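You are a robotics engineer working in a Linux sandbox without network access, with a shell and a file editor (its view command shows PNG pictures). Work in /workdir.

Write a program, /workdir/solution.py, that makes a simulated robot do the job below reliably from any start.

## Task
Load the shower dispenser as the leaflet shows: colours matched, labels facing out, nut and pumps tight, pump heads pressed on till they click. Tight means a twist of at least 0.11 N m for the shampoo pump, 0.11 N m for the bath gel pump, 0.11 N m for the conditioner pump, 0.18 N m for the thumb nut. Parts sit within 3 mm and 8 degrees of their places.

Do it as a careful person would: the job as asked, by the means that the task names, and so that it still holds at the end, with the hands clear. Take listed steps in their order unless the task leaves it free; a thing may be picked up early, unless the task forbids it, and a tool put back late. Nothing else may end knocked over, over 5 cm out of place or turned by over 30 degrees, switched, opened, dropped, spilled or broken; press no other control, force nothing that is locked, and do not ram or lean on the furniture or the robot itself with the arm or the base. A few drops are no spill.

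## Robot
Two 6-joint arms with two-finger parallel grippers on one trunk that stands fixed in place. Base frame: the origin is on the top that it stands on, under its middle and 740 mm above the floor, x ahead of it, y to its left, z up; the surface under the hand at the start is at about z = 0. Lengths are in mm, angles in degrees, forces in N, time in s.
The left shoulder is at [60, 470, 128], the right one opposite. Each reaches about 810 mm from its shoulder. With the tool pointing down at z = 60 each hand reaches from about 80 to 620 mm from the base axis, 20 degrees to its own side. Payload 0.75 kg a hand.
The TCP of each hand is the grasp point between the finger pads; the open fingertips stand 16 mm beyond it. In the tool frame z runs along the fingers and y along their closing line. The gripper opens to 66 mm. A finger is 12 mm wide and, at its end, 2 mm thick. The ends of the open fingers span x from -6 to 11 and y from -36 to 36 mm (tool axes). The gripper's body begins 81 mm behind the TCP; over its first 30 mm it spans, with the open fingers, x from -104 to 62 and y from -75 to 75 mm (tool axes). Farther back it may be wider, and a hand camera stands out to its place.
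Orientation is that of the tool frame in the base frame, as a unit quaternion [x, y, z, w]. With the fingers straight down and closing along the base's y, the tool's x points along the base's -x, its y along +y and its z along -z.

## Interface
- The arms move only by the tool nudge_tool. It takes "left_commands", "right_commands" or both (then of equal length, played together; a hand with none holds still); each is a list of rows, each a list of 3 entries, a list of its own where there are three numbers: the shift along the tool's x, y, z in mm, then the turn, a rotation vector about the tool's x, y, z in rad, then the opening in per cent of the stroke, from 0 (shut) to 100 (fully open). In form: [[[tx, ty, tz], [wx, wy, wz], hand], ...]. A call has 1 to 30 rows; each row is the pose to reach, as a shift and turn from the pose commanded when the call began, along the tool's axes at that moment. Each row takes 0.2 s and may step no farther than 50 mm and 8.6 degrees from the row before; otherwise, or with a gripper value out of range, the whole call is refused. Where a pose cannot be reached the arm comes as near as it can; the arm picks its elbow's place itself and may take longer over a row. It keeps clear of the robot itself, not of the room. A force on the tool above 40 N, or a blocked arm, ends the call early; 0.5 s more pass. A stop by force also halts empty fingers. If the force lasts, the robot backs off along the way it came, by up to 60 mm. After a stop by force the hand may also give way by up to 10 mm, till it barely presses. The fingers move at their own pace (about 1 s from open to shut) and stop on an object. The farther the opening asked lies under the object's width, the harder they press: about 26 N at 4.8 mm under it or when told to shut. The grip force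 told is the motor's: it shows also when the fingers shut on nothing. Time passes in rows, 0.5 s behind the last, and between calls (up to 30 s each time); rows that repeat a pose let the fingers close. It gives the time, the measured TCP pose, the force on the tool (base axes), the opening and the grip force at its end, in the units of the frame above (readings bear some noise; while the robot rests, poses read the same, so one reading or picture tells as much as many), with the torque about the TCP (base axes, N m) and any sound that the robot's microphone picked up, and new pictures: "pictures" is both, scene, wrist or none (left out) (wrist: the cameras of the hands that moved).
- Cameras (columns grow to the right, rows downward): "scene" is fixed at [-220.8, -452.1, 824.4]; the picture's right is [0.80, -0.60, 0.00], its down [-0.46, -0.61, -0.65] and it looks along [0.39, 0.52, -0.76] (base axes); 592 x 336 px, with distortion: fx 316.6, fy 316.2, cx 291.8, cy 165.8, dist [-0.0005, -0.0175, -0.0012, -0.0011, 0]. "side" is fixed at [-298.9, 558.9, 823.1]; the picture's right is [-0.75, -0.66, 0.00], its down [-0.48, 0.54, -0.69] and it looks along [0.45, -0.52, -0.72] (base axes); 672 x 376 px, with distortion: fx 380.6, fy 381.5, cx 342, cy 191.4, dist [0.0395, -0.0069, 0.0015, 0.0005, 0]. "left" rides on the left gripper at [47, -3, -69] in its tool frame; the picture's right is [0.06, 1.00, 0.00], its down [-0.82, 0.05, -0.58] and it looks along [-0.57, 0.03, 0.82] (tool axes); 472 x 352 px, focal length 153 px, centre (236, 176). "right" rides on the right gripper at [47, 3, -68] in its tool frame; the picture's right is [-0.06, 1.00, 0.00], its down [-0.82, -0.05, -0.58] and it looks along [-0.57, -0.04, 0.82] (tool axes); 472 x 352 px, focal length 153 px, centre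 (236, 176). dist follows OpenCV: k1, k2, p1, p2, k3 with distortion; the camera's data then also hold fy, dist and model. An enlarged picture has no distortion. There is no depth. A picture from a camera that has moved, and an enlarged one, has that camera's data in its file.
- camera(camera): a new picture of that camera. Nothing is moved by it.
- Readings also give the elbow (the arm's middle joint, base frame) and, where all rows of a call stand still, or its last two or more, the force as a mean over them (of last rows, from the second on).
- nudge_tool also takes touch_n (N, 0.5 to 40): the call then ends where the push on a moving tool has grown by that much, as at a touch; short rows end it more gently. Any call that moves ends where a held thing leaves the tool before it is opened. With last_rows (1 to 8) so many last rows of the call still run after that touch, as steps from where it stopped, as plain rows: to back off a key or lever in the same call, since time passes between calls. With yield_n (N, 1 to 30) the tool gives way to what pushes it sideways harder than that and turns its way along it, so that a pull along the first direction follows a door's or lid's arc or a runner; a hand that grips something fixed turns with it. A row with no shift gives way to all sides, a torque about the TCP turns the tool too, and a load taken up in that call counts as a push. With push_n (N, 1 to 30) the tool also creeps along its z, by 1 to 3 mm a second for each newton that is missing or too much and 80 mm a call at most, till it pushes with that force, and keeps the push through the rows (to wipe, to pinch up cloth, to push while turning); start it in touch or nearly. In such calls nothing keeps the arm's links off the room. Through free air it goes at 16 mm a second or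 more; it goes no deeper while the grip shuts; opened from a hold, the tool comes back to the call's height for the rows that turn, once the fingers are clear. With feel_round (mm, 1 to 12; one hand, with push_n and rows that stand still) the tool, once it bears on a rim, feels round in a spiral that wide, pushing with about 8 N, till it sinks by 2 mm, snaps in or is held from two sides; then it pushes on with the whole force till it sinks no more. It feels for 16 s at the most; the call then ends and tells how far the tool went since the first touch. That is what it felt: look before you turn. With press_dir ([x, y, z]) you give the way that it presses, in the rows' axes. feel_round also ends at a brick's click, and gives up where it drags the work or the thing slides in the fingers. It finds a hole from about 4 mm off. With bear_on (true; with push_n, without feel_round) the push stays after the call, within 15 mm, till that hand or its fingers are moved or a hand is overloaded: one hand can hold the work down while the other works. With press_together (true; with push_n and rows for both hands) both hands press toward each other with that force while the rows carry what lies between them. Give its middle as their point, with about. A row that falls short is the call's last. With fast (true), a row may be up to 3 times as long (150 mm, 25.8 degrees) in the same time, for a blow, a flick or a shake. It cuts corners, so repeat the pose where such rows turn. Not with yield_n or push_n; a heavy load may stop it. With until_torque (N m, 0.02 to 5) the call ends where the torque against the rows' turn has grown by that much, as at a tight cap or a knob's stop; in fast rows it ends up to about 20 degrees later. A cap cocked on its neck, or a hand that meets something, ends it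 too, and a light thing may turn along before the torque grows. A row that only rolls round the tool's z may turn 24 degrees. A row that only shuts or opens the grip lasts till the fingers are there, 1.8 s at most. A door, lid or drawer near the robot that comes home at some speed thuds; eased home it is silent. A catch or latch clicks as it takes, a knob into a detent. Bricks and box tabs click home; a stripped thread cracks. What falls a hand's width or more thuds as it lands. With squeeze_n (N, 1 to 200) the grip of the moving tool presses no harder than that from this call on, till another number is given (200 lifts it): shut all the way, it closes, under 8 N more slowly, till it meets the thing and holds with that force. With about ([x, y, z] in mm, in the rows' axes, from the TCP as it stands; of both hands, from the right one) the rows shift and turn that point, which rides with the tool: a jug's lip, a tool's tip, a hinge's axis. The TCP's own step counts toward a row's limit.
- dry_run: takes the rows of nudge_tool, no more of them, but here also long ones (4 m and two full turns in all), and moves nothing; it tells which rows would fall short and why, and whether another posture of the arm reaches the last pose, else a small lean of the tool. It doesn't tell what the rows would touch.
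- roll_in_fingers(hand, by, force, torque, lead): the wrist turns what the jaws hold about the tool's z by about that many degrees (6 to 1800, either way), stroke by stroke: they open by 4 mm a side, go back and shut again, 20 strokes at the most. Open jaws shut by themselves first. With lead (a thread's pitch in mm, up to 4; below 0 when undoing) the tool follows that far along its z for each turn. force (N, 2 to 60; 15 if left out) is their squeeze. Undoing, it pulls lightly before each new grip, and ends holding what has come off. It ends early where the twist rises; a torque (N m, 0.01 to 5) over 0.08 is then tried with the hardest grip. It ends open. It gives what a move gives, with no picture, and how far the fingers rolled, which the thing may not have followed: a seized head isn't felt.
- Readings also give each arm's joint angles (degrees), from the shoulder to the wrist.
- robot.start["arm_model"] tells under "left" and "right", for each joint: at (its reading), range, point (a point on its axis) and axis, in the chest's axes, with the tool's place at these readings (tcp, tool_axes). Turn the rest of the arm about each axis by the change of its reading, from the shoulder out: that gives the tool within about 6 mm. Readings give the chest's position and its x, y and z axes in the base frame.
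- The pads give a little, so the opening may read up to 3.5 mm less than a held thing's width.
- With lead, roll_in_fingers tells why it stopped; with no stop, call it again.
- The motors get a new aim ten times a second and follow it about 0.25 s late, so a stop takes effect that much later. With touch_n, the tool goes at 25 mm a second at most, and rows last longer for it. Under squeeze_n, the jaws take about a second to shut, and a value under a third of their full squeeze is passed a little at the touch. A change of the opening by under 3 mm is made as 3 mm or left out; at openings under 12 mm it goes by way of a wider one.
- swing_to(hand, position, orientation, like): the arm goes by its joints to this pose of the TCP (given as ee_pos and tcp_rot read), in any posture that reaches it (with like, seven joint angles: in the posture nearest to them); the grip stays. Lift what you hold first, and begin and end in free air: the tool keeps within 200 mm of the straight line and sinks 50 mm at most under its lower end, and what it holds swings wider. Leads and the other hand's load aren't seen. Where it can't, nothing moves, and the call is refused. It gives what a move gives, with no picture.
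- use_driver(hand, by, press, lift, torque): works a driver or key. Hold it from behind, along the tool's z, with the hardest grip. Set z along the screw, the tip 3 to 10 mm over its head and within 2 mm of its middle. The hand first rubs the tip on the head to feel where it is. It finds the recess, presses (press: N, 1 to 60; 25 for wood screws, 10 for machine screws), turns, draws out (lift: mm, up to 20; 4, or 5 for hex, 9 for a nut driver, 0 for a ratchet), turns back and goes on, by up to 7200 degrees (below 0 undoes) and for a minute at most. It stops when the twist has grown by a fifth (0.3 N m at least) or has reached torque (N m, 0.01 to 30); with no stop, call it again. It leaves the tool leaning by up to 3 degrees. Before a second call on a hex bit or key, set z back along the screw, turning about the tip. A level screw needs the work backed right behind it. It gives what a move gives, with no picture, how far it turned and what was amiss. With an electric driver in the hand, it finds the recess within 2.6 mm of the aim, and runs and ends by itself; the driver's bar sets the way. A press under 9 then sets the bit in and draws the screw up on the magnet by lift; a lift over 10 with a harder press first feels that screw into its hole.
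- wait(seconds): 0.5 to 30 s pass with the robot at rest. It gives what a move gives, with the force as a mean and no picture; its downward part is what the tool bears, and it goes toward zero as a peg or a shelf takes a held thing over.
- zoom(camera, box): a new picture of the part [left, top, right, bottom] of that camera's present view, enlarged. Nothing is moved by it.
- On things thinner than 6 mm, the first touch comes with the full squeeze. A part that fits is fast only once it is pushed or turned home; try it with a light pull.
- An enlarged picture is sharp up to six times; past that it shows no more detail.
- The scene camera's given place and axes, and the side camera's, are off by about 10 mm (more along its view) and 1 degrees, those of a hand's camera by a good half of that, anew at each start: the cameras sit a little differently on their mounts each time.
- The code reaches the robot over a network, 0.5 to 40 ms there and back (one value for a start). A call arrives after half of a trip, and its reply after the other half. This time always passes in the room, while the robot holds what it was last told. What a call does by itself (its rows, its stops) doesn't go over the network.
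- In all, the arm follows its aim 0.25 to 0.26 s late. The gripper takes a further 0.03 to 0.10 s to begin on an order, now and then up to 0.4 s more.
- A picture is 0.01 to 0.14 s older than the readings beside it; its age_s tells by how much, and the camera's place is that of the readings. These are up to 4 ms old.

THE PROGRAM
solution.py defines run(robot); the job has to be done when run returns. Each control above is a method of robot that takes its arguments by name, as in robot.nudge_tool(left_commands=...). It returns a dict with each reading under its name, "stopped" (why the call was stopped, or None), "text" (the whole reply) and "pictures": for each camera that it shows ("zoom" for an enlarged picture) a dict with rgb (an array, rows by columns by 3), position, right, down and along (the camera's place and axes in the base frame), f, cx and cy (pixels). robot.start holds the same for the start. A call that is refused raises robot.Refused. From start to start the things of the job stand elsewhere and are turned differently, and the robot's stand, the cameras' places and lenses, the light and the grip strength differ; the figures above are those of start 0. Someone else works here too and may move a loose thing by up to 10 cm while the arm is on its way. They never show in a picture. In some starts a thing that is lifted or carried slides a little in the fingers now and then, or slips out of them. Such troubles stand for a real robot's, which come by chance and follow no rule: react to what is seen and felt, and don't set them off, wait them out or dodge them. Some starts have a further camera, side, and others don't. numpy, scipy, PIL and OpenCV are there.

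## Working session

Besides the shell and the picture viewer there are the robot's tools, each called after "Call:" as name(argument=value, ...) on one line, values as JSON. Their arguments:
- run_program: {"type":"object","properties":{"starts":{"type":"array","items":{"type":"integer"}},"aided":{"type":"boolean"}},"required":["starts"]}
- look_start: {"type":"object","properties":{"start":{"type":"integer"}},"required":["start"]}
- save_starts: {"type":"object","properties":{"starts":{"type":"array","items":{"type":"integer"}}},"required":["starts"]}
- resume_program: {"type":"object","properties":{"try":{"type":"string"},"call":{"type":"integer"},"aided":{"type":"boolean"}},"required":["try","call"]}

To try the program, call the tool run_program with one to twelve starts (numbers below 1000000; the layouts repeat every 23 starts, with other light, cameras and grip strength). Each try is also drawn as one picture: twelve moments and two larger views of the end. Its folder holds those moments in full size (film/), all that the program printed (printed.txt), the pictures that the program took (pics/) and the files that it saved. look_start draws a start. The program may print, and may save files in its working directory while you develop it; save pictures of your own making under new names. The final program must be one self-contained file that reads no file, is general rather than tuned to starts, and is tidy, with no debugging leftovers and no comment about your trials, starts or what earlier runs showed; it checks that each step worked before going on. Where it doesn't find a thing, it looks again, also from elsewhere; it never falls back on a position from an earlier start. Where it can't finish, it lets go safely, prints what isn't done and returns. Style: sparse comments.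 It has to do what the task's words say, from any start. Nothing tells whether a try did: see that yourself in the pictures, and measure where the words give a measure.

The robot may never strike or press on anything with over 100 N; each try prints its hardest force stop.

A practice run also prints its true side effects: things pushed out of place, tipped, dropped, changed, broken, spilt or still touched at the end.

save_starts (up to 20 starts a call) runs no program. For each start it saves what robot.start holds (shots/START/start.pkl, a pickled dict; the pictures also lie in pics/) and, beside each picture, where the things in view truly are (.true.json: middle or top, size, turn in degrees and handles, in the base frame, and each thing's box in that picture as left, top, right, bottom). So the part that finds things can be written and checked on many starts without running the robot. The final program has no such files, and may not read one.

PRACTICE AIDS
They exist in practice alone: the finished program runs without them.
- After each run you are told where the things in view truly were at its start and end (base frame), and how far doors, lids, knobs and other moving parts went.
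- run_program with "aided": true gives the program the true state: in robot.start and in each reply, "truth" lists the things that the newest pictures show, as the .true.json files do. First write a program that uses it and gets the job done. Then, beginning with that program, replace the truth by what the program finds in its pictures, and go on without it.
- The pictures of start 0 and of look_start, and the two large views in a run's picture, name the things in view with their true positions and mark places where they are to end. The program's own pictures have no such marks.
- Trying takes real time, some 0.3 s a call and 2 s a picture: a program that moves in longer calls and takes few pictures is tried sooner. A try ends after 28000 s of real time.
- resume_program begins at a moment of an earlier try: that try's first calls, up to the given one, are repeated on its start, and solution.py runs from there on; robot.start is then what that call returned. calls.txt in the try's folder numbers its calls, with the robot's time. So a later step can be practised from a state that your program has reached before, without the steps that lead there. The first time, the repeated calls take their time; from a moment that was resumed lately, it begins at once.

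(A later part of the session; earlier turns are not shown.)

```bash
cd /workdir; cat src/vis.py src/shapes.py
```

```text
from geo import *


# ---------------------------------------------------------------- shapes

class Solid:
    """Convex piece. It hides what is behind it; with rim, its outline is an edge."""

    def __init__(self, points, rim=True):
        self.points, self.rim = np.asarray(points, float), rim
        self.planes = np.unique(ConvexHull(self.points).equations.round(4), axis=0)
        self.mid = (self.points.min(0) + self.points.max(0)) / 2
        self.radius = norm(self.points - self.mid, axis=1).max()

    def crossed(self, eye, P, grow):
        """Where the rays from the eye (0) to the points (1) enter it; inf if they miss."""
        out = np.full(len(P), np.inf)
        d = P - eye
        near = norm(np.cross(d, self.mid - eye), axis=1) < (self.radius + grow + 1) * norm(d, axis=1)
        if near.any():
            rate = d[near] @ self.planes[:, :3].T
            t = (grow - self.planes[:, :3] @ eye - self.planes[:, 3]) / np.where(abs(rate) < 1e-9, 1e-9, rate)
            enter, leave = np.where(rate < -1e-9, t, 0).max(1), np.where(rate >= -1e-9, t, np.inf).min(1)
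            out[near] = np.where(enter < leave, enter, np.inf)
        return out


class Shape:
    """Convex pieces and sharp edges; an edge is (from, to, normal of each face, outline only). A plate may have holes."""

    def __init__(self, solids, edges=(), holes=()):
        self.solids, self.holes = solids, holes
        self.edges = np.array([np.hstack(e) for e in edges]).reshape(-1, 13)
        self.points = np.vstack([s.points for s in solids])

    def distance(self, P):
        """At most the distance of each point from the shape; below zero inside it."""
        out = np.full(len(P), np.inf)
        for s in self.solids:
            d = norm(P - s.mid, axis=1) - s.radius
            near = d < 30
            d[near] = np.maximum(d[near], (P[near] @ s.planes[:, :3].T + s.planes[:, 3]).max(1))
            out = np.minimum(out, d)
        return out

    def cloud(self, count, near=-np.inf, far=0.0):
        """Scattered points at a distance between near and far."""
        pad = np.array([far, far, 0])
        P = np.random.default_rng(0).uniform(self.points.min(0) - pad, self.points.max(0) + pad, (20 * count, 3))
        d = self.distance(P)
        return P[(d > near) & (d < far)][:count]


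def ring(r, z, at=(0, 0), n=32):
    a = np.arange(n) * 2 * np.pi / n
    r = r * (1 + np.pi ** 2 / 3 / n ** 2)
    return np.c_[at[0] + r * np.cos(a), at[1] + r * np.sin(a), np.full(n, z)]


def oblong(x0, x1, y0, y1, z, r=0.0):
    a = np.linspace(0, np.pi / 2, 4 if r else 1)
    corners = [(x1 - r, y1 - r), (x0 + r, y1 - r), (x0 + r, y0 + r), (x1 - r, y0 + r)]
    return np.array([(x + r * np.cos(b), y + r * np.sin(b), z)
                     for k, (x, y) in enumerate(corners) for b in a + k * np.pi / 2])


def turned(profile, at=(0, 0), rim=True):
    return Solid(np.vstack([ring(r, z, at) for r, z in profile]), rim)


def block(x0, x1, y0, y1, z0, z1, r=0.0, rim=True):
    return Solid(np.vstack([oblong(x0, x1, y0, y1, z, r) for z in (z0, z1)]), rim)


def border(loop, first=(0, 1), second=(1, 0), outline=False):
    """Edges of a level loop (anticlockwise); each face's normal is given as (outward, up)."""
    edges = []
    for a, b in zip(loop, np.roll(loop, -1, 0)):
        out = np.cross(b - a, [0, 0, 1]) / norm(b - a)
        edges.append((a, b, *(n[0] * out + [0, 0, n[1]] for n in (first, second)), outline))
    return edges


class Thing:
    def __init__(self, shape, T, tint=None):
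        self.shape, self.T, self.tint = shape, T, tint

    def at(self, T):
        return Thing(self.shape, T, self.tint)

    def corners(self):
        return apply(self.T, self.shape.points)

    def hides(self, eye, P, grow):
        Ti = inv(self.T)
        eye, P = apply(Ti, eye), apply(Ti, P)
        hidden = np.min([s.crossed(eye, P, grow) for s in self.shape.solids], 0) < 1
        for at, r in self.shape.holes:
            t = np.minimum((np.unique(self.shape.points[:, 2])[:, None] - eye[2]) / np.minimum(P[:, 2] - eye[2], -1e-3), 1)
            hidden &= (norm(eye[:2] + t[..., None] * (P - eye)[:, :2] - at, axis=2) > r - grow).any(0)
        return hidden

    def distance(self, P):
        return self.shape.distance(apply(inv(self.T), P)).min()


# ---------------------------------------------------------------- pictures

def table_colour(images):
    """Log red/green, green/blue and brightness of the commonest light colour."""
    c = np.log(np.concatenate([cv2.blur(np.float32(im), (3, 3))[:150:2, ::2].reshape(-1, 3) for im in images]) + 4)
    c = np.c_[c[:, 0] - c[:, 1], c[:, 1] - c[:, 2], c.max(1)]
    c = c[c[:, 2] > np.percentile(c[:, 2], 45)]
    usual = np.median(c, 0)
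    return np.median(c[norm(c[:, :2] - usual[:2], axis=1) < 0.08], 0)


def edge_field(rgb, blur):
    """Edge directions as doubled angles, so that dark-to-light and light-to-dark add up."""
    grey = np.log(cv2.GaussianBlur(rgb.mean(2), (0, 0), 0.7) + 25)
    g = cv2.Sobel(grey, cv2.CV_32F, 1, 0) + 1j * cv2.Sobel(grey, cv2.CV_32F, 0, 1)
    g = g * g / (abs(g) ** 2 + 0.1)
    return cv2.GaussianBlur(np.float32(np.dstack([g.real, g.imag])), (0, 0), blur)


class Picture:
    def __init__(self, data, table=(0.07, 0.19, 4.9)):
        self.rgb = np.asarray(data['rgb'], np.float32)
        self.h, self.w = self.rgb.shape[:2]
        self.f, self.centre = data['f'], np.array([data['cx'], data['cy']]) - 0.5
        self.T = pose(data['position'], Rotation.from_matrix(np.c_[data['right'], data['down'], data['along']]).as_matrix())
        self.table, self.masks = table, {}

    @property
    def eye(self):
        return self.T[:3, 3]

    def project(self, P):
        c = apply(inv(self.T), P)
        return self.centre + self.f * c[..., :2] / np.maximum(c[..., 2:], 1)

    def ray(self, uv):
        uv = (np.asarray(uv, float) - self.centre) / self.f
        return np.concatenate([uv, np.ones_like(uv[..., :1])], -1) @ self.T[:3, :3].T

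    def on_level(self, uv, z):
        d = self.ray(uv)
        return self.eye + d * (z - self.eye[2]) / np.minimum(d[..., 2:], -1e-3)

    def inside(self, uv, margin=2):
        return (uv >= margin).all(-1) & (uv[..., 0] < self.w - 1 - margin) & (uv[..., 1] < self.h - 1 - margin)

    def sample(self, image, uv):
        uv = np.asarray(uv, np.float32)
        return cv2.remap(image, uv[..., 0], uv[..., 1], cv2.INTER_LINEAR, borderMode=cv2.BORDER_REPLICATE)

    def chroma(self):
        """Log red/green, green/blue and brightness, each against the table's."""
        if 'chroma' not in self.masks:
            c = np.log(cv2.GaussianBlur(self.rgb, (0, 0), 0.8) + 4)
            self.masks['chroma'] = (c[..., 0] - c[..., 1] - float(self.table[0]), c[..., 1] - c[..., 2] - float(self.table[1]),
                                    c.max(2) - float(self.table[2]))
        return self.masks['chroma']

    def mask(self, tint):
        if tint not in self.masks:
            a, b, light = self.chroma()
            redder = a - 0.28 * np.minimum(b, 1)
            self.masks[tint] = np.float32({
                'green': lambda: ramp(0.35 * b - a, 0.06, 0.3) * ramp(-a, 0, 0.06) * ramp(b, -0.05, 0.1),
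                'orange': lambda: ramp(a + 0.35 * b, 0.1, 0.6) * ramp(b, 0, 0.12) * ramp(redder, 0, 0.08),
                'pink': lambda: ramp(a, 0.08, 0.3) * ramp(0.3 * a - b, 0, 0.1),
                'brass': lambda: ramp(b, 0.15, 0.55) * ramp(a, -0.05, 0) * ramp(-redder, -0.09, -0.02),
                'wood': lambda: ramp(a, 0.06, 0.15) * ramp(b, 0.05, 0.15) * ramp(-b, -0.6, -0.4),
                'black': lambda: 0.45 * ramp(-light, 0.3, 1.6) * ramp(-b, -0.6, -0.4) + 0.55 * ramp(-np.hypot(a, b + 0.15), -0.5, -0.3)
                * np.maximum(ramp(-b, 0.04, 0.13) * ramp(-a, -0.12, -0.05) * ramp(-light, 0, 0.4), ramp(-light, 1, 1.4)),
            }[tint]())
        return self.masks[tint]


# ---------------------------------------------------------------- fitting shapes to pictures

def outline(thing, pic, others=(), step=4.0):
    """Visible edge points of a thing, their normals in the picture, and which border on the background."""
    shape, eye = thing.shape, apply(inv(thing.T), pic.eye)
    e = shape.edges
    first, second = (((eye - e[:, :3]) * e[:, k:k + 3]).sum(1) > 0 for k in (6, 9))
    keep = np.where(e[:, 12] > 0, first != second, first | second)
    A, B, outer = [e[keep, :3]], [e[keep, 3:6]], [e[keep, 12] > 0]
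    away = [e[keep, 6:9] + e[keep, 9:12]]
    for s in shape.solids:
        P = apply(thing.T, s.points)
        if s.rim and ((P - pic.eye) @ pic.T[:3, 2]).min() > 5:
            loop = s.points[cv2.convexHull(np.float32(pic.project(P)), returnPoints=False)[:, 0]]
            A, B = A + [loop], B + [np.roll(loop, -1, 0)]
            outer, away = outer + [np.ones(len(loop), bool)], away + [(loop + B[-1]) / 2 - s.mid]
    A, B, outer, away = (np.concatenate(x) for x in (A, B, outer, away))
    a, b = pic.project(apply(thing.T, A)), pic.project(apply(thing.T, B))
    length = np.minimum(norm(b - a, axis=1), 900)
    ends = np.cumsum(length)
    if not len(ends) or ends[-1] < 2 * step:
        return np.zeros((0, 3)), np.zeros((0, 2)), np.zeros(0, bool)
    along = np.arange(step / 2, ends[-1], step)
    i = np.searchsorted(ends, along)
    Q = B[i] + (A[i] - B[i]) * ((ends[i] - along) / length[i])[:, None]
    P = apply(thing.T, Q)
    uv = pic.project(P)
    normal = (b - a)[i][:, ::-1] * [1, -1] / norm((b - a)[i], axis=1)[:, None]
    side = (pic.project(apply(thing.T, Q + 0.01 * away[i])) - uv) * normal
    normal *= np.where(side.sum(1) < 0, -1, 1)[:, None]
    ok = pic.inside(uv, 4) & ((P - pic.eye) @ pic.T[:3, 2] > 10)
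    P, Q, normal, outer = P[ok], Q[ok], normal[ok], outer[i][ok]
    ok = np.ones(len(P), bool)
    if len(P) and not shape.holes:
        enter = np.min([s.crossed(eye, Q, -0.3) for s in shape.solids], 0)
        ok, outer = enter > 1, outer & np.isinf(enter)
    for other in others:
        if ok.any():
            ok[ok] = ~other.hides(pic.eye, P[ok], 0.7)
    return P[ok], normal[ok], outer[ok]


def pixel_rates(pic, P, pivot):
    """Change of each point's pixel with a shift and turn about the pivot: n x 2 x 6."""
    c = apply(inv(pic.T), P)
    R = pic.T[:3, :3].T
    G = pic.f / c[:, 2, None, None] * (R[None, :2] - (c[:, :2] / c[:, 2:])[:, :, None] * R[None, 2:])
    return np.concatenate([G, np.cross((P - pivot)[:, None], G)], 2)


def edge_peaks(pic, uv, normal, outer, tint, reach):
    """The likeliest edges across each point: their offsets and weights, n x 4."""
    s = np.arange(-reach - 1, reach + 1.01, 0.5)
    line = uv[:, None] + s[None, :, None] * normal[:, None]
    along = normal[:, None, ::-1] * [1, -1]
    c = sum(pic.sample(pic.rgb, line + k * along) for k in (-1.3, 0, 1.3)) / 3
    c = cv2.GaussianBlur(c, (7, 1), 1.0)
    g = norm(c[:, 2:] - c[:, :-2], axis=2)
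    lo, mid, hi = g[:, :-2], g[:, 1:-1], g[:, 2:]
    s = s[2:-2]
    contrast = mid / (30 + c[:, 2:-2].mean(2))
    weight = ramp(contrast, 0.025, 0.16) * (mid > lo) * (mid >= hi)
    if tint:
        within, beyond = (pic.sample(pic.mask(tint), line[:, 2:-2] + k * normal[:, None]) for k in (-2.5, 2.5))
        ends = 2 * ramp(within - beyond, 0.05, 0.45) * (1 - 0.7 * ramp(beyond, 0.45, 0.85))
        weight = weight * (0.03 + np.where(outer[:, None], ends, 0.6 * np.maximum(within, beyond)))
    offset = s + 0.25 * (hi - lo) / np.maximum(2 * mid - lo - hi, 1e-3)
    best = np.argsort(-weight * np.exp(-0.5 * (s / reach) ** 2), 1)[:, :4]
    return np.take_along_axis(offset, best, 1), np.take_along_axis(weight, best, 1)


class Fit:
    """move: correction of the things; cov: its covariance at the pivot; share: part of the edges found."""

    def __init__(self, x, pivot, cov, info, share, count):
        self.x, self.pivot, self.cov, self.info, self.share, self.count = x, pivot, cov, info, share, count
        self.move = motion(x, pivot)


def rough_fit(things, pics, cov, pivot, others=(), tries=300):
    """Search the whole spread for the move that best lays the outlines round their colour."""
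    rng = np.random.default_rng(0)
    x, scatter = np.zeros(6), np.linalg.cholesky(cov)
    prior, best = np.linalg.inv(cov), 0.0
    for stage in range(4):
        trials = x + np.vstack([np.zeros(6), rng.normal(size=(tries, 6)) @ scatter.T])
        R = Rotation.from_rotvec(trials[:, 3:]).as_matrix()
        score, count = np.zeros(len(trials)), 0
        D = motion(x, pivot)
        for pic in pics:
            for thing in things:
                P, normal, outer = outline(thing.at(D @ thing.T), pic, others, 5.0)
                keep = np.flatnonzero(outer | (thing.tint is None))
                keep = keep[::1 + len(keep) // 160]
                if len(keep) < 5:
                    continue
                P, normal = apply(inv(D), P[keep]), normal[keep]
                uv = pic.project((P - pivot) @ R.transpose(0, 2, 1) + pivot + trials[:, None, :3])
                blur = float(np.clip(0.3 * norm(uv.std(0), axis=1).mean(), 1.2, 0.25 * norm(uv[0].std(0)) + 1.2))
                if thing.tint:
                    m = cv2.GaussianBlur(pic.mask(thing.tint), (0, 0), blur)
                    score += (pic.sample(m, uv - 1.5 * blur * normal) - pic.sample(m, uv + 1.5 * blur * normal)).sum(1)
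                else:
                    doubled = np.c_[normal[:, 0] ** 2 - normal[:, 1] ** 2, 2 * normal.prod(1)]
                    score += 2 * (pic.sample(edge_field(pic.rgb, 0.5 * blur), uv) * doubled).sum((1, 2))
                count += len(keep)
        if not count:
            return np.zeros(6), 0.0
        score = score / count - 0.004 * ((trials @ prior) * trials).sum(1)
        elite = trials[np.argsort(-score)[:12]]
        x, best = elite[:3].mean(0) if stage else elite[0], score.max()
        scatter = np.linalg.cholesky(0.8 * np.cov(elite.T) + 0.12 * scatter @ scatter.T)
    return x, best


def fit(things, pics, cov, pivot=None, others=(), rough=False, width=None):
    """Move a rigid group of things so that its edges lie on those in the pictures."""
    pivot = things[0].T[:3, 3].copy() if pivot is None else np.asarray(pivot, float)
    x = rough_fit(things, pics, cov, pivot, others)[0] if rough else np.zeros(6)
    prior = np.linalg.inv(cov)
    info, share, count = np.zeros((6, 6)), 0.0, 0
    for stage in range(3):
        D = motion(x, pivot)
        group = [t.at(D @ t.T) for t in things]
        rows = []
        for pic in pics:
            for t in group:
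                P, normal, outer = outline(t, pic, [o for o in group if o is not t] + list(others))
                if len(P):
                    J = np.einsum('nk,nkj->nj', normal, pixel_rates(pic, P, pivot + x[:3]))
                    if width is None:
                        width = 3.0 if rough else float(np.clip(np.sqrt(((J @ cov) * J).sum(1)).mean(), 1.5, 12))
                    rows.append((J, *edge_peaks(pic, pic.project(P), normal, outer, t.tint, int(2.5 * width) + 2)))
        if not rows:
            return Fit(np.zeros(6), pivot, cov, np.zeros((6, 6)), 0.0, 0)
        J, offset, weight = (np.concatenate(v) for v in zip(*rows))
        count, dx = len(J), np.zeros(6)
        last = max(1.0, 0.45 * width) if stage < 2 else 0.8
        for sigma in np.geomspace(width, last, 8):
            miss = offset - (J @ dx)[:, None]
            w = weight * np.exp(-0.5 * (miss / sigma) ** 2)
            w = w / (w.sum(1, keepdims=True) + 0.08) / (1 + count / 150)
            info = (J.T * w.sum(1)) @ J
            dx += np.linalg.solve(info + prior, J.T @ (w * miss).sum(1) - prior @ (x + dx))
        share = float((((abs(offset - (J @ dx)[:, None]) < 1.5) * weight).max(1) > 0.1).mean())
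        x = np.r_[x[:3] + dx[:3], rotvec(rot(dx[3:]) @ rot(x[3:]))]
        width = max(1.3, last)
    return Fit(x, pivot, np.linalg.inv(info + prior), info, share, count)
from vis import *


# ---------------------------------------------------------------- the parts

PITCH, FLOOR, RIM, SHOULDER, NECK, STUD_X, STUD_TOP, RACK_TOP = 60.0, 8.0, 34.8, 105.5, 126.0, 52.0, 129.0, 114.0


def hole(r, z, at=(0, 0), outline=False):
    return border(ring(r, z, at, 24), (0, 1), (-1, 0), outline)


def base_shape():
    """Origin under the middle pocket; the post stands at +x."""
    wide, long, top, rim, bore, low = 28.0, 88.1, RIM, 23.7, 22.0, RIM - 2.5
    solids = [block(-33, 69.1, -109.7, 109.7, 2, 9, 1), turned([(8.9, 9), (8.9, 113.5)], (STUD_X, 0)),
              turned([(2.8, 113.5), (2.8, STUD_TOP - 0.6), (2.2, STUD_TOP)], (STUD_X, 0))]
    solids += [turned([(4, 9), (4, 10.3)], (x, y)) for x in (-24.8, 60) for y in (-100.3, 100.3)]
    walls = [(bore, wide, 3 - long, long - 3), (3 - wide, wide - 3, PITCH + bore, long), (-wide, wide, bore, PITCH - bore)]
    for s in 1, -1:
        for box, bevel in zip(walls, (rim - bore) * np.array([[1, 0, 0, 0], [0, 0, 1, 0], [0, 0, 1, -1]])):
            solids.append(Solid(np.vstack([oblong(*box, FLOOR), oblong(*box, low), oblong(*(box + bevel), top)]) * [s, s, 1], False))
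    edges = border(ring(8.9, 113.5, (STUD_X, 0))) + border(ring(2.5, STUD_TOP, (STUD_X, 0), 12)) + border(oblong(-wide, wide, -long, long, top, 5))
    for y in -PITCH, 0, PITCH:
        edges += border(oblong(-rim, rim, y - rim, y + rim, top, 2), (0, 1), (-0.8, 0.6))
        edges += border(oblong(-bore, bore, y - bore, y + bore, low, 1.5), (-0.8, 0.6), (-1, 0))
    return Shape(solids, edges)


def bottle_shape():
    """The label is on the -x face."""
    levels = [(0, 1), (1, 0), (101, 0), (103.7, 0.75), (105.7, 2.8), (106.5, 5.6)]
    body = Solid(np.vstack([oblong(i - 21, 21 - i, i - 21, 21 - i, z, max(4.2 - i, 0.5)) for z, i in levels]))
    label = [np.array([-21.05, y, z]) for y, z in ((-16.3, 38.7), (16.3, 38.7), (16.3, 92.3), (-16.3, 92.3))]
    return Shape([body, turned([(11.7, 106.5), (11.7, NECK - 0.7), (11.2, NECK)])],
                 hole(8.9, NECK) + [(a, b, [-1, 0, 0], [-1, 0, 0], False) for a, b in zip(label, label[1:] + label[:1])])


def yoke_shape():
    """Origin under the middle hole; the tab points to +x."""
    tab = np.array([[20, -20, 5], [64, -11.9, 5], [64, 11.9, 5], [20, 20, 5]])
    loop = np.vstack([oblong(-20, 20, -88, 88, 5, 7.8), tab])
    edges = border(loop, outline=True) + border(loop - [0, 0, 5], (0, -1), (1, 0), True)
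    holes = [((0, y), 12.85) for y in (-PITCH, 0, PITCH)] + [((STUD_X, 0), 3.8)]
    for at, r in holes:
        edges += hole(r, 5, at, True) + border(ring(r, 0, at, 24), (0, -1), (-1, 0), True)
    return Shape([block(-20, 20, -88, 88, 0, 5, 7.8, False), Solid(np.vstack([tab, tab - [0, 0, 5]]), False)], edges, holes)


def head_shape():
    """The spout points to -x."""
    spout = [(x, y, z) for x, i in ((-10, 0), (-33, 0), (-34.2, 1)) for y, z, _ in oblong(i - 3.9, 3.9 - i, 13 + i, 19.9 - i, 0, 1.5 - i)]
    return Shape([turned([(12.1, 12.4), (12.6, 12.9), (12.6, 19), (10.6, 21)]), turned([(9.5, 0), (9.5, 12.4)]), Solid(spout)],
                 border(ring(10.6, 21), (0, 1), (0.7, 0.7)))


def finger_shape(opening):
    """Both fingers, in the tool frame."""
    solids, edges = [], []
    for s in 1, -1:
        tip, knuckle, root = ([np.array([2.4 + x, s * (opening / 2 + y), z]) for x, y in ((a, near), (b, far), (-b, far), (-a, near))]
                              for a, b, near, far, z in ((5.06, 5.06, 0, 1.5, 16), (16, 11.2, 3.07, 14.6, -14), (27, 20, 3.07, 22, -42)))
        solids += [Solid(tip + knuckle, False), Solid(knuckle + root + [p - [0, 0, 28] for p in root], False)]
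        inner, outer, front = [0, -s, 0], [0, s, 0.3], [1, 0, 0.3]
        edges += [(tip[1], knuckle[1], front, outer, True), (tip[0], tip[1], front, [0, 0, 1], True),
                  (tip[0], tip[3], inner, [0, 0, 1], True), (tip[3], knuckle[3], inner, [-1, 0, 0.3], True),
                  (tip[0], knuckle[0], inner, front, True)]
    return Shape(solids, edges)


BASE, BOTTLE, YOKE, HEAD = base_shape(), bottle_shape(), yoke_shape(), head_shape()
NUT = Shape([turned([(12.7, 5.2), (13.1, 5.7), (13.1, 14.7), (12.9, 15)]), turned([(7, 0), (7, 5.2)])], hole(3.3, 15) + border(ring(12.9, 15)))
COLLAR = Shape([turned([(15.1, 0), (15.1, 15.6), (14.1, 17)])], border(ring(14.1, 17), (0, 1), (0.7, 0.7)))
STEM = Shape([turned([(3.95, 17), (3.95, 33.2), (3.15, 34)]), turned([(2.45, -103), (2.45, 0)])])
RACK = Shape([block(-21.4, 21.4, -89, 89, 96, RACK_TOP, 1), block(-26, 26, -104, 104, 0, 3, 1)]
             + [block(-19.6, 19.6, y - 3.6, y + 3.6, 3, 96) for y in (-85.5, 85.5)],
             border(oblong(-21.4, 21.4, -89, 89, RACK_TOP)) + border(oblong(-26, 26, -104, 104, 3)))
HAND_BODY = [block(-20, 20, -72, 72, -92, -70), block(-32, 22, -30, 30, -200, -92),
             block(-110, -30, -22, 22, -145, -95), block(40, 62, -8, 8, -86, -63)]
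STAND = Shape([turned([(48, 0), (48, 25), (25, 60), (25, 110)]), Solid(np.vstack([ring(26, 90), ring(30, 600, (-177, 0))]))]
              + [turned(p, (60, y)) for y in (-470, 470) for p in ([(100, 0), (100, 8)], [(62, 0), (62, 165)])])
BEHIND = Shape([Solid([(x, y, z) for x, z in ((150, 0), (285, 270), (500, 270), (500, 0)) for y in (-450, 450)])])


def skin(solids, step):
    """Points along the edges of convex pieces."""
    P = []
    for s in solids:
        for a, b in {tuple(sorted(e)) for f in ConvexHull(s.points).simplices for e in zip(f, np.roll(f, 1))}:
            P.append(np.linspace(s.points[a], s.points[b], 2 + int(norm(s.points[a] - s.points[b]) / step)))
    P = np.vstack(P)
    return P[np.unique((P / step * 2).round(), axis=0, return_index=True)[1]]


@functools.lru_cache
def hand_points(opening):
    fingers = finger_shape(opening).solids
    return np.vstack([skin(fingers[::2], 6), skin(fingers[1::2], 14), skin(HAND_BODY, 20)])
```

```bash
cd /workdir; cat src/calib.py src/find.py src/dev.py; cat tmp/lg.sh tmp/calls.py tmp/fits.py tmp/sub.py
```

```text
from arm import *


# ---------------------------------------------------------------- calibration

class Calibration:
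    """Joint offsets and camera mounts of both arms, and the base's place, from views of base and fingers."""

    def __init__(self, arms):
        self.arms, self.views, self.x = arms, [], np.zeros(27)
        self.prior = np.diag(np.square(np.r_[np.tile(np.r_[rad([2.0] * 6), 4, 4, 6, rad([0.7] * 3)], 2), 500, 500, 3]))
        self.cov = self.prior

    @property
    def base(self):
        return pose([*self.x[24:26], 0], rz(self.x[26]))

    def rates(self, pic, pivot, joints=True, base=False):
        """How a point that is fixed in the picture moves with each unknown."""
        H, k = np.zeros((6, 27)), 12 * self.arms.index(pic.arm)
        if joints:
            H[:, k:k + 6] = pic.arm.jacobian(pic.motors + pic.arm.offset, apply(inv(pic.tool), pivot))
        H[:, k + 6:k + 12] = lever(pivot - pic.eye) @ np.kron(np.eye(2), pic.T[:3, :3])
        if base:
            H[:, 24:] = -lever(pivot - self.base[:3, 3])[:, [0, 1, 5]]
        return H

    def play(self, H):
        return H[:, np.r_[0:6, 12:18]] @ H[:, np.r_[0:6, 12:18]].T * rad(0.1) ** 2 + spread(0.25, 0.25, 0.08, 0.08)

    def doubt(self, pic, pivot, **options):
        """Covariance of where a known thing appears to be in this picture."""
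        H = self.rates(pic, pivot, **options)
        return H @ self.cov @ H.T + self.play(H)

    def add(self, pic, T, found, fingers=False):
        T = found.move @ T
        self.views.append((pic, inv(pic.T) @ T, apply(inv(T), found.pivot + found.x[:3]), found.info, fingers))
        for _ in range(3):
            A = np.linalg.inv(self.prior)
            b = -A @ np.r_[self.x[:24], 0, 0, 0]
            for pic, seen, point, info, fingers in self.views:
                pic.arm.place_picture(pic)
                seen, known = pic.T @ seen @ pose(point), (pic.tool if fingers else self.base) @ pose(point)
                H, miss = self.rates(pic, seen[:3, 3], not fingers, not fingers), gap(seen, known)
                W = np.linalg.solve(np.eye(6) + info @ self.play(H), info)
                W = W / (1 + miss @ W @ miss / 30) if _ else W
                A, b = A + H.T @ W @ H, b - H.T @ W @ miss
            self.cov = np.linalg.inv(A)
            self.x += self.cov @ b
            for arm, x in zip(self.arms, self.x[:24].reshape(2, 12)):
                arm.offset, arm.mount = x[:6].copy(), arm.given_mount @ pose(x[6:9], rot(x[9:]))
        for view in self.views:
            view[0].arm.place_picture(view[0])

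    def see_fingers(self, pic):
        pivot = apply(pic.tool, [0, 0, 12])
        found = fit([pic.fingers], [pic], self.doubt(pic, pivot, joints=False), pivot, rough=True)
        if found.share > 0.6:
            self.add(pic, pic.tool, found, True)
        return found.share > 0.6

    def see_base(self, pic, others=(), least=0.6):
        pivot = apply(self.base, [15, 0, 25])
        cov = 2 * self.doubt(pic, pivot, base=True)
        found = fit([Thing(BASE, self.base)], [pic], cov, pivot, [pic.fingers, *others], rough=np.trace(cov[:3, :3]) > 25)
        good = found.share > least and found.count > 150
        if good:
            self.add(pic, self.base, found)
        return good

    def find_base(self, pic):
        found, T = search_base(pic)
        good = found.share > 0.82 and found.count > 150
        if good:
            if not any(not view[4] for view in self.views):
                self.x[24:] = *(found.move @ T)[:2, 3], heading(found.move @ T)
            self.add(pic, T, found)
        return good


def search_base(pic):
    """Match the pockets' rims over the whole picture; gives the best fit and the pose that it started from."""
    grid = np.stack(np.meshgrid(np.arange(-120, 440, 2.0), np.arange(-360, 360, 2.0), RIM), -1)[:, :, 0]
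    uv = pic.project(grid)
    field = edge_field(pic.sample(pic.rgb, uv), 1.2) * np.float32(pic.inside(uv))[..., None]
    rims = np.array([e[:6] for e in BASE.edges if abs(e[2] - RIM) < 1]).reshape(-1, 2, 3)[..., :2]
    scores = []
    for yaw in rad(np.arange(0, 180, 4)):
        for scale in 0.46, 0.5, 0.54:
            template = np.zeros((111, 111, 2), np.float32)
            for a, b in rims @ rz(yaw)[:2, :2].T * scale + 55:
                turn = 2 * np.arctan2(*(b - a)[::-1])
                cv2.line(template, a.round().astype(int), b.round().astype(int), (-np.cos(turn), -np.sin(turn)))
            _, score, _, (u, v) = cv2.minMaxLoc(cv2.matchTemplate(field, template, cv2.TM_CCORR))
            scores.append((score / norm(template, axis=2).sum(), yaw, scale, grid[v + 55, u + 55]))
    _, yaw, scale, p = max(scores, key=lambda s: s[0])
    p, fits = pic.eye + (p - pic.eye) * 0.5 / scale, []
    for flip in 0, np.pi:
        T, A = pose(p - [0, 0, RIM], rz(yaw + flip)), lever(p - pic.eye)
        cov = spread(2, 2, 3, 2) + np.pad(np.outer(p - pic.eye, p - pic.eye) * 0.03 ** 2, (0, 3))
        fits.append((fit([Thing(BASE, T)], [pic], cov, p, [pic.fingers], rough=True), T))
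    return max(fits, key=lambda f: f[0].share)
from calib import *


# ---------------------------------------------------------------- finding things

def contrast(thing, pic, others=()):
    """How well the thing's colour fills its outline and ends there."""
    P, normal, outer = outline(thing, pic, [pic.fingers, *others], 1.5)
    if outer.sum() < 8:
        return None
    uv, normal, m = pic.project(P[outer])[None], normal[outer], pic.mask(thing.tint)
    reach = max(1.5, 0.14 * norm(uv[0].std(0)))
    return float((pic.sample(m, uv - reach * normal) - pic.sample(m, uv + reach * normal)).mean())


def in_view(pic, P, others=()):
    ok = pic.inside(pic.project(P), 5)
    for other in [pic.fingers, *others]:
        if ok.any():
            ok[ok] = ~other.hides(pic.eye, P[ok], 2)
    return ok


def candidates(thing, rest, pics, others):
    """Poses, resting so, that put the thing on a patch of its colour in most pictures."""
    P = apply(rest, thing.shape.cloud(70))
    core, size = P.mean(0), np.sqrt(2 * P.var(0).sum())
    spots = []
    for pic in pics:
        _, _, stats, middles = cv2.connectedComponentsWithStats(np.uint8(pic.mask(thing.tint) > 0.42))
        p = pic.on_level(middles[1:], core[2])
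        area = stats[1:, 4] / (pic.f * size / np.maximum((p - pic.eye) @ pic.T[:3, 2], 1)) ** 2
        p = p[(area > 0.2) & (area < 6) & (norm(p - pic.eye, axis=1) < 650) & (stats[1:, 4] > 5)]
        spots += list(p[in_view(pic, p, others)])
    if not spots:
        return
    spots, count = np.array(spots), len(P)
    P = np.vstack([P, apply(rest, thing.shape.cloud(50, 12, 24))])
    turns = np.array([rz(a) for a in rad(np.arange(0, 360, 15))])
    Q = spots[:, None, None] + ((P - core) @ turns.transpose(0, 2, 1))[None]
    cover, seen = np.zeros(Q.shape[:2]), np.full(len(spots), 0.7)
    for pic in pics:
        weight = in_view(pic, spots, others) * (350 / np.maximum(norm(spots - pic.eye, axis=1), 350)) ** 3
        m = pic.sample(pic.mask(thing.tint), pic.project(Q).reshape(len(spots), -1, 2)).reshape(Q.shape[:3])
        cover, seen = cover + weight[:, None] * (m[..., :count].mean(2) - 0.8 * m[..., count:].mean(2)), seen + weight
    cover /= seen[:, None]
    for _ in range(4):
        i, k = np.unravel_index(cover.argmax(), cover.shape)
        if cover[i, k] > 0.08:
            yield pose(spots[i] - turns[k] @ core, turns[k]) @ rest, spots[i], size
        cover[norm(spots - spots[i], axis=1) < size] = 0


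def detect(thing, rests, pics, others=(), allowed=lambda T: True):
    """The likeliest pose of a thing among its ways of resting, and a score for it (0 to 1)."""
    best = None, 0.0
    for T, spot, size in (c for rest in rests for c in candidates(thing, rest, pics, others)):
        near = sorted((p for p in pics if in_view(p, spot[None], others)[0]), key=lambda p: norm(p.eye - spot))[:4]
        x, _ = rough_fit([thing.at(T)], near, spread(3 + size / 6, 2, 0.3, 14), spot, others, 200)
        T = motion(x, spot) @ T
        scores = [c for c in (contrast(thing.at(T), p, others) for p in near) if c is not None]
        score = sum(scores) / (len(scores) + 0.5)
        if score > best[1] and allowed(T):
            best = T, score
    return best
import sys,os,time,pickle,json,traceback
import job,cell,find,calib,vis
from job import *
from devvis import draw
np.set_printoptions(suppress=True,linewidth=220,precision=2)
class Proxy:
    def __init__(s,robot,n=0): s._r=robot; s.start=robot.start; s.Refused=robot.Refused; s.n=n; s.t=0; s.truth={}; s.spent=0; s.calls=[]
    def __getattr__(s,n):
        f=getattr(s._r,n)
        def g(**k):
            s.n+=1; t0=time.time(); r=f(**k); s.spent+=time.time()-t0; s.t=r.get('time_s',s.t)
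            for t in r.get('truth') or []: s.truth[t['name']]=t
            txt=r.get('text',''); s.calls.append((s.n,n,k,{a:b for a,b in r.items() if a not in('pictures','truth')}))
            extra=[l for l in txt.split('\n') if l and not l.startswith(('left','right','time','chest','picture','Picture'))]
            if n not in('zoom','camera') and (r.get('stopped') or n in('roll_in_fingers','dry_run') or 'out of reach' in txt or 'sound' in txt or 'heard' in txt): log('  !',n,str(r.get('stopped'))[:90],[e for e in extra if not e.startswith('stopped')])
            return r
        return g
LOG=None; ROBOT=None; DEPTH=[0]; NP=[0]; SAVE=True
def log(*a):
    global LOG
    if LOG is None: LOG=open('log.txt','w')
    print('%4d %5.1f'%(ROBOT.n,ROBOT.t)+'  '*DEPTH[0],*a,file=LOG,flush=True)
def G(g): return '[%s | %s]'%(' '.join('%.1f'%v for v in g[:3]),' '.join('%.1f'%v for v in deg(g[3:])))
_fit=vis.fit
def tfit(things,pics,cov,pivot=None,others=(),rough=False,width=None):
    f=_fit(things,pics,cov,pivot,others,rough,width); NP[0]+=1; who=sys._getframe(1).f_code.co_name
    log('fit#%d'%NP[0],who,things[0].tint,'R' if rough else '','%.2f n%d'%(f.share,f.count),G(f.x),'sd',G(np.sqrt(np.diag(f.cov))))
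    if SAVE:
        os.makedirs('fits',exist_ok=True)
        cv2.imwrite('fits/%03d.jpg'%NP[0],np.hstack([draw(p,[t.at(f.move@t.T) for t in things],others,1) for p in pics]),[1,88])
        if SAVE>1: pickle.dump(([(t.T,t.tint,t.shape) for t in things],[(np.uint8(p.rgb),p.T,p.f,p.centre,p.table) for p in pics],cov,pivot,[(o.T,o.tint,o.shape) for o in others],rough,f.x),open('fits/%03d.pkl'%NP[0],'wb'))
    return f
for m in(job,cell,find,calib): m.fit=tfit
def show(x):
    if isinstance(x,(Part,Arm)): return x.name
    if isinstance(x,np.ndarray): return 'T(%s y%.0f l%.0f)'%(x[:3,3].round(1),deg(heading(x)),lean(x)) if x.shape==(4,4) else G(x) if x.shape==(6,) else str(x) if x.size<8 else '..'
    if isinstance(x,(tuple,list)): return '('+', '.join(show(v) for v in x[:4])+')'
    return '%.1f'%x if isinstance(x,float) else str(x)[:90] if isinstance(x,(str,int,bool,np.bool_,type(None),Exception)) else '..'
def trace(cls,name,after=None,head=True):
    f=getattr(cls,name)
    def g(self,*a,**k):
        if head: log('>',name,*map(show,a))
        DEPTH[0]+=head
        try: r=f(self,*a,**k)
        finally: DEPTH[0]-=head
        if after: log('<',name,after(self,r,*a,**k))
        return r
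    setattr(cls,name,g)
SKIP='things nearest gaps stance seat tour base go look visit spot see_base park steps note mate dispenser label_signs plan stroke_start view locate'.split()
for c in(Cell,Job):
    for n in list(vars(c)):
        if callable(vars(c)[n]) and not n.startswith('_') and n not in SKIP: trace(c,n,(lambda s,r,*a,**k:show(r)) if n in('plan_to_seat','slide_in','press') else None,n not in('home','look_in_hand','plan_to_seat'))
trace(Job,'home',lambda s,r,arm,*a,**k:'miss '+G(arm.miss(r,arm.hold[:3,3]))+' hold '+show(arm.hold)+' op %.1f'%arm.opening,False)
trace(Cell,'spot',lambda s,r,p,*a,**k:p.name+' '+show(p.T),False)
trace(Cell,'go',lambda s,r,arm,goal,*a,**k:arm.name+' '+show(goal)+' q%s'%deg(arm.q).round(),False)
trace(Arm,'settle',lambda s,r,goal,point=(0,0,0),*a,**k:str(r)+' '+G(s.miss(goal,point)),False)
trace(Arm,'set_opening',lambda s,r,o:'%.1f -> %.1f %.0fN'%(o,s.opening,s.squeeze),False)
_correct=Arm.correct
def correct(s,goal,point=(0,0,0),*a,**k):
    e,q0,s0,a0=s.miss(goal,point),s.motors.copy(),s.strain(),s.aim.copy(); r=_correct(s,goal,point,*a,**k)
    if FINELOG: log('   fine',G(e),'want',deg(s.want),'got',deg(s.motors-q0),'s0',deg(s0),'s1',deg(s.strain()))
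    return r
Arm.correct=correct; FINELOG=True
def truth(j,*names):
    j.robot.camera(camera='scene')
    for n,t in j.robot.truth.items():
        if any(k in n for k in names): log('TRUTH',n,t['centre'],'yaw',t['yaw']+90,'tilt',t['tilt'],t['foot_top_z'],{k:v for k,v in t.items() if k not in('name','centre','yaw','tilt','foot_top_z','box','size')})
def note(j,part,*a):
    arm=j.active; t=[t for t in arm.reply.get('truth') or [] if t['name'].endswith(part.name)]
    t=[t for n,t in j.robot.truth.items() if n.endswith(part.name)]
    log('note',sys._getframe(1).f_code.co_name,*[np.round(x,2) for x in a],'tq',arm.twist,'s6 %.2f'%deg(arm.strain())[5],'F',arm.reply[arm.name+'_ft_force'],*(t and (t[0]['centre'],t[0]['foot_top_z'],t[0]['yaw']+90,t[0]['tilt'])))
Job.note=note
def attach(j,robot):
    j.robot=robot
    for a in j.arms: a.robot=robot
def checkpoint(j,name):
    r=j.robot; attach(j,None)
    for p in j.shots+[q for x in j.parts.values() for q in x.shots]: p.masks={}
    for v in j.calib.views: v[0].masks={}
    try: pickle.dump((j,r.n),open(f'ck_{name}.pkl','wb'))
    finally: attach(j,r)
    log('== checkpoint',name,'call',r.n)
def begin(robot,resume=None,at=None):
    global ROBOT
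    if resume:
        j,n=pickle.load(open(resume,'rb')); ROBOT=Proxy(robot,n); attach(j,ROBOT)
        for p in j.parts.values(): p.kind=KINDS[p.sort]; p.shape=p.kind.whole
        if at: ROBOT.n=at
        for a in j.arms: a.read(robot.start)
        return j
    ROBOT=Proxy(robot); return Job(ROBOT)

def main(robot,resume=None,at=None,only=None):
    t0=time.time(); j=begin(robot,resume,at); out='ok'
    try:
        if not resume: j.survey(); j.order=j.steps(); j.done=[]; checkpoint(j,'survey')
        for p in j.order:
            if p in j.done or (only and p.sort not in only): continue
            j.do(p); j.done.append(p); checkpoint(j,p.sort+'_'+p.tint)
        j.park(j.active)
    except Exception: log(traceback.format_exc()); out=traceback.format_exc()[-200:]
    pickle.dump(j.robot.calls,open('calls.pkl','wb'))
    print(out,'real',round(time.time()-t0),'in calls',round(j.robot.spent),time.strftime('%H:%M:%S',time.gmtime(t0)))
#!/bin/bash
# usage: lg.sh RUN [from-pattern]
f=$(ls -d /workdir/runs/$1* | tail -1)/log.txt
if [ -n "$2" ]; then sed -n "/$2/,\$p" $f; else cat $f; fi | grep -v 'look_in_hand.* R ' | grep -v '  fine ' | sed 's/ sd \[.*//; s/   */ /g' | cut -c1-${W:-220}
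import pickle,sys,numpy as np
np.set_printoptions(suppress=True,linewidth=220,precision=2)
run,a,b=sys.argv[1],int(sys.argv[2]),int(sys.argv[3])
for n,f,k,r in pickle.load(open(f'/workdir/runs/{run}/calls.pkl','rb')):
    if a<=n<=b and f not in('zoom','camera'):
        s='left' if 'left_commands' in k or k.get('hand')=='left' else 'right'; rows=k.get(s+'_commands',[])
        print(n,f[:5],len(rows),rows and (np.round(rows[-1][0],1).tolist(),round(rows[-1][2])),r[s+'_ee_pos'],r[s+'_joint angles'],'F',r[s+'_ft_force'],r[s+'_torque'],r[s+'_opening'],(r['stopped'] or '')[11:17],r.get('heard') or '')
import sys,cv2,numpy as np; sys.path[:0]=['.']
run=sys.argv[1]; ims=[]
for n in sys.argv[2:]:
    im=cv2.imread(f'runs/{run}/fits/{int(n):03d}.jpg')
    for k in range(0,im.shape[1],472):
        x=im[:,k:k+472].copy(); cv2.putText(x,n,(3,14),0,.5,(0,255,255),1); ims.append(x)
from tile import tile
tile(ims,'tmp/a.png',3)
def sub(f,a,b,n=1):
    f='/workdir/src/'+f if '/' not in f else f
    s=open(f).read(); assert s.count(a)==n,(f,a[:70],s.count(a)); open(f,'w').write(s.replace(a,b))
def cut(f,a,b,new):
    """replace from the start of a up to (not including) b"""
    f='/workdir/src/'+f if '/' not in f else f
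    s=open(f).read(); assert s.count(a)==1,(f,a[:70],s.count(a)); i=s.index(a); k=s.index(b,i+1) if b else len(s); open(f,'w').write(s[:i]+new+s[k:])
```

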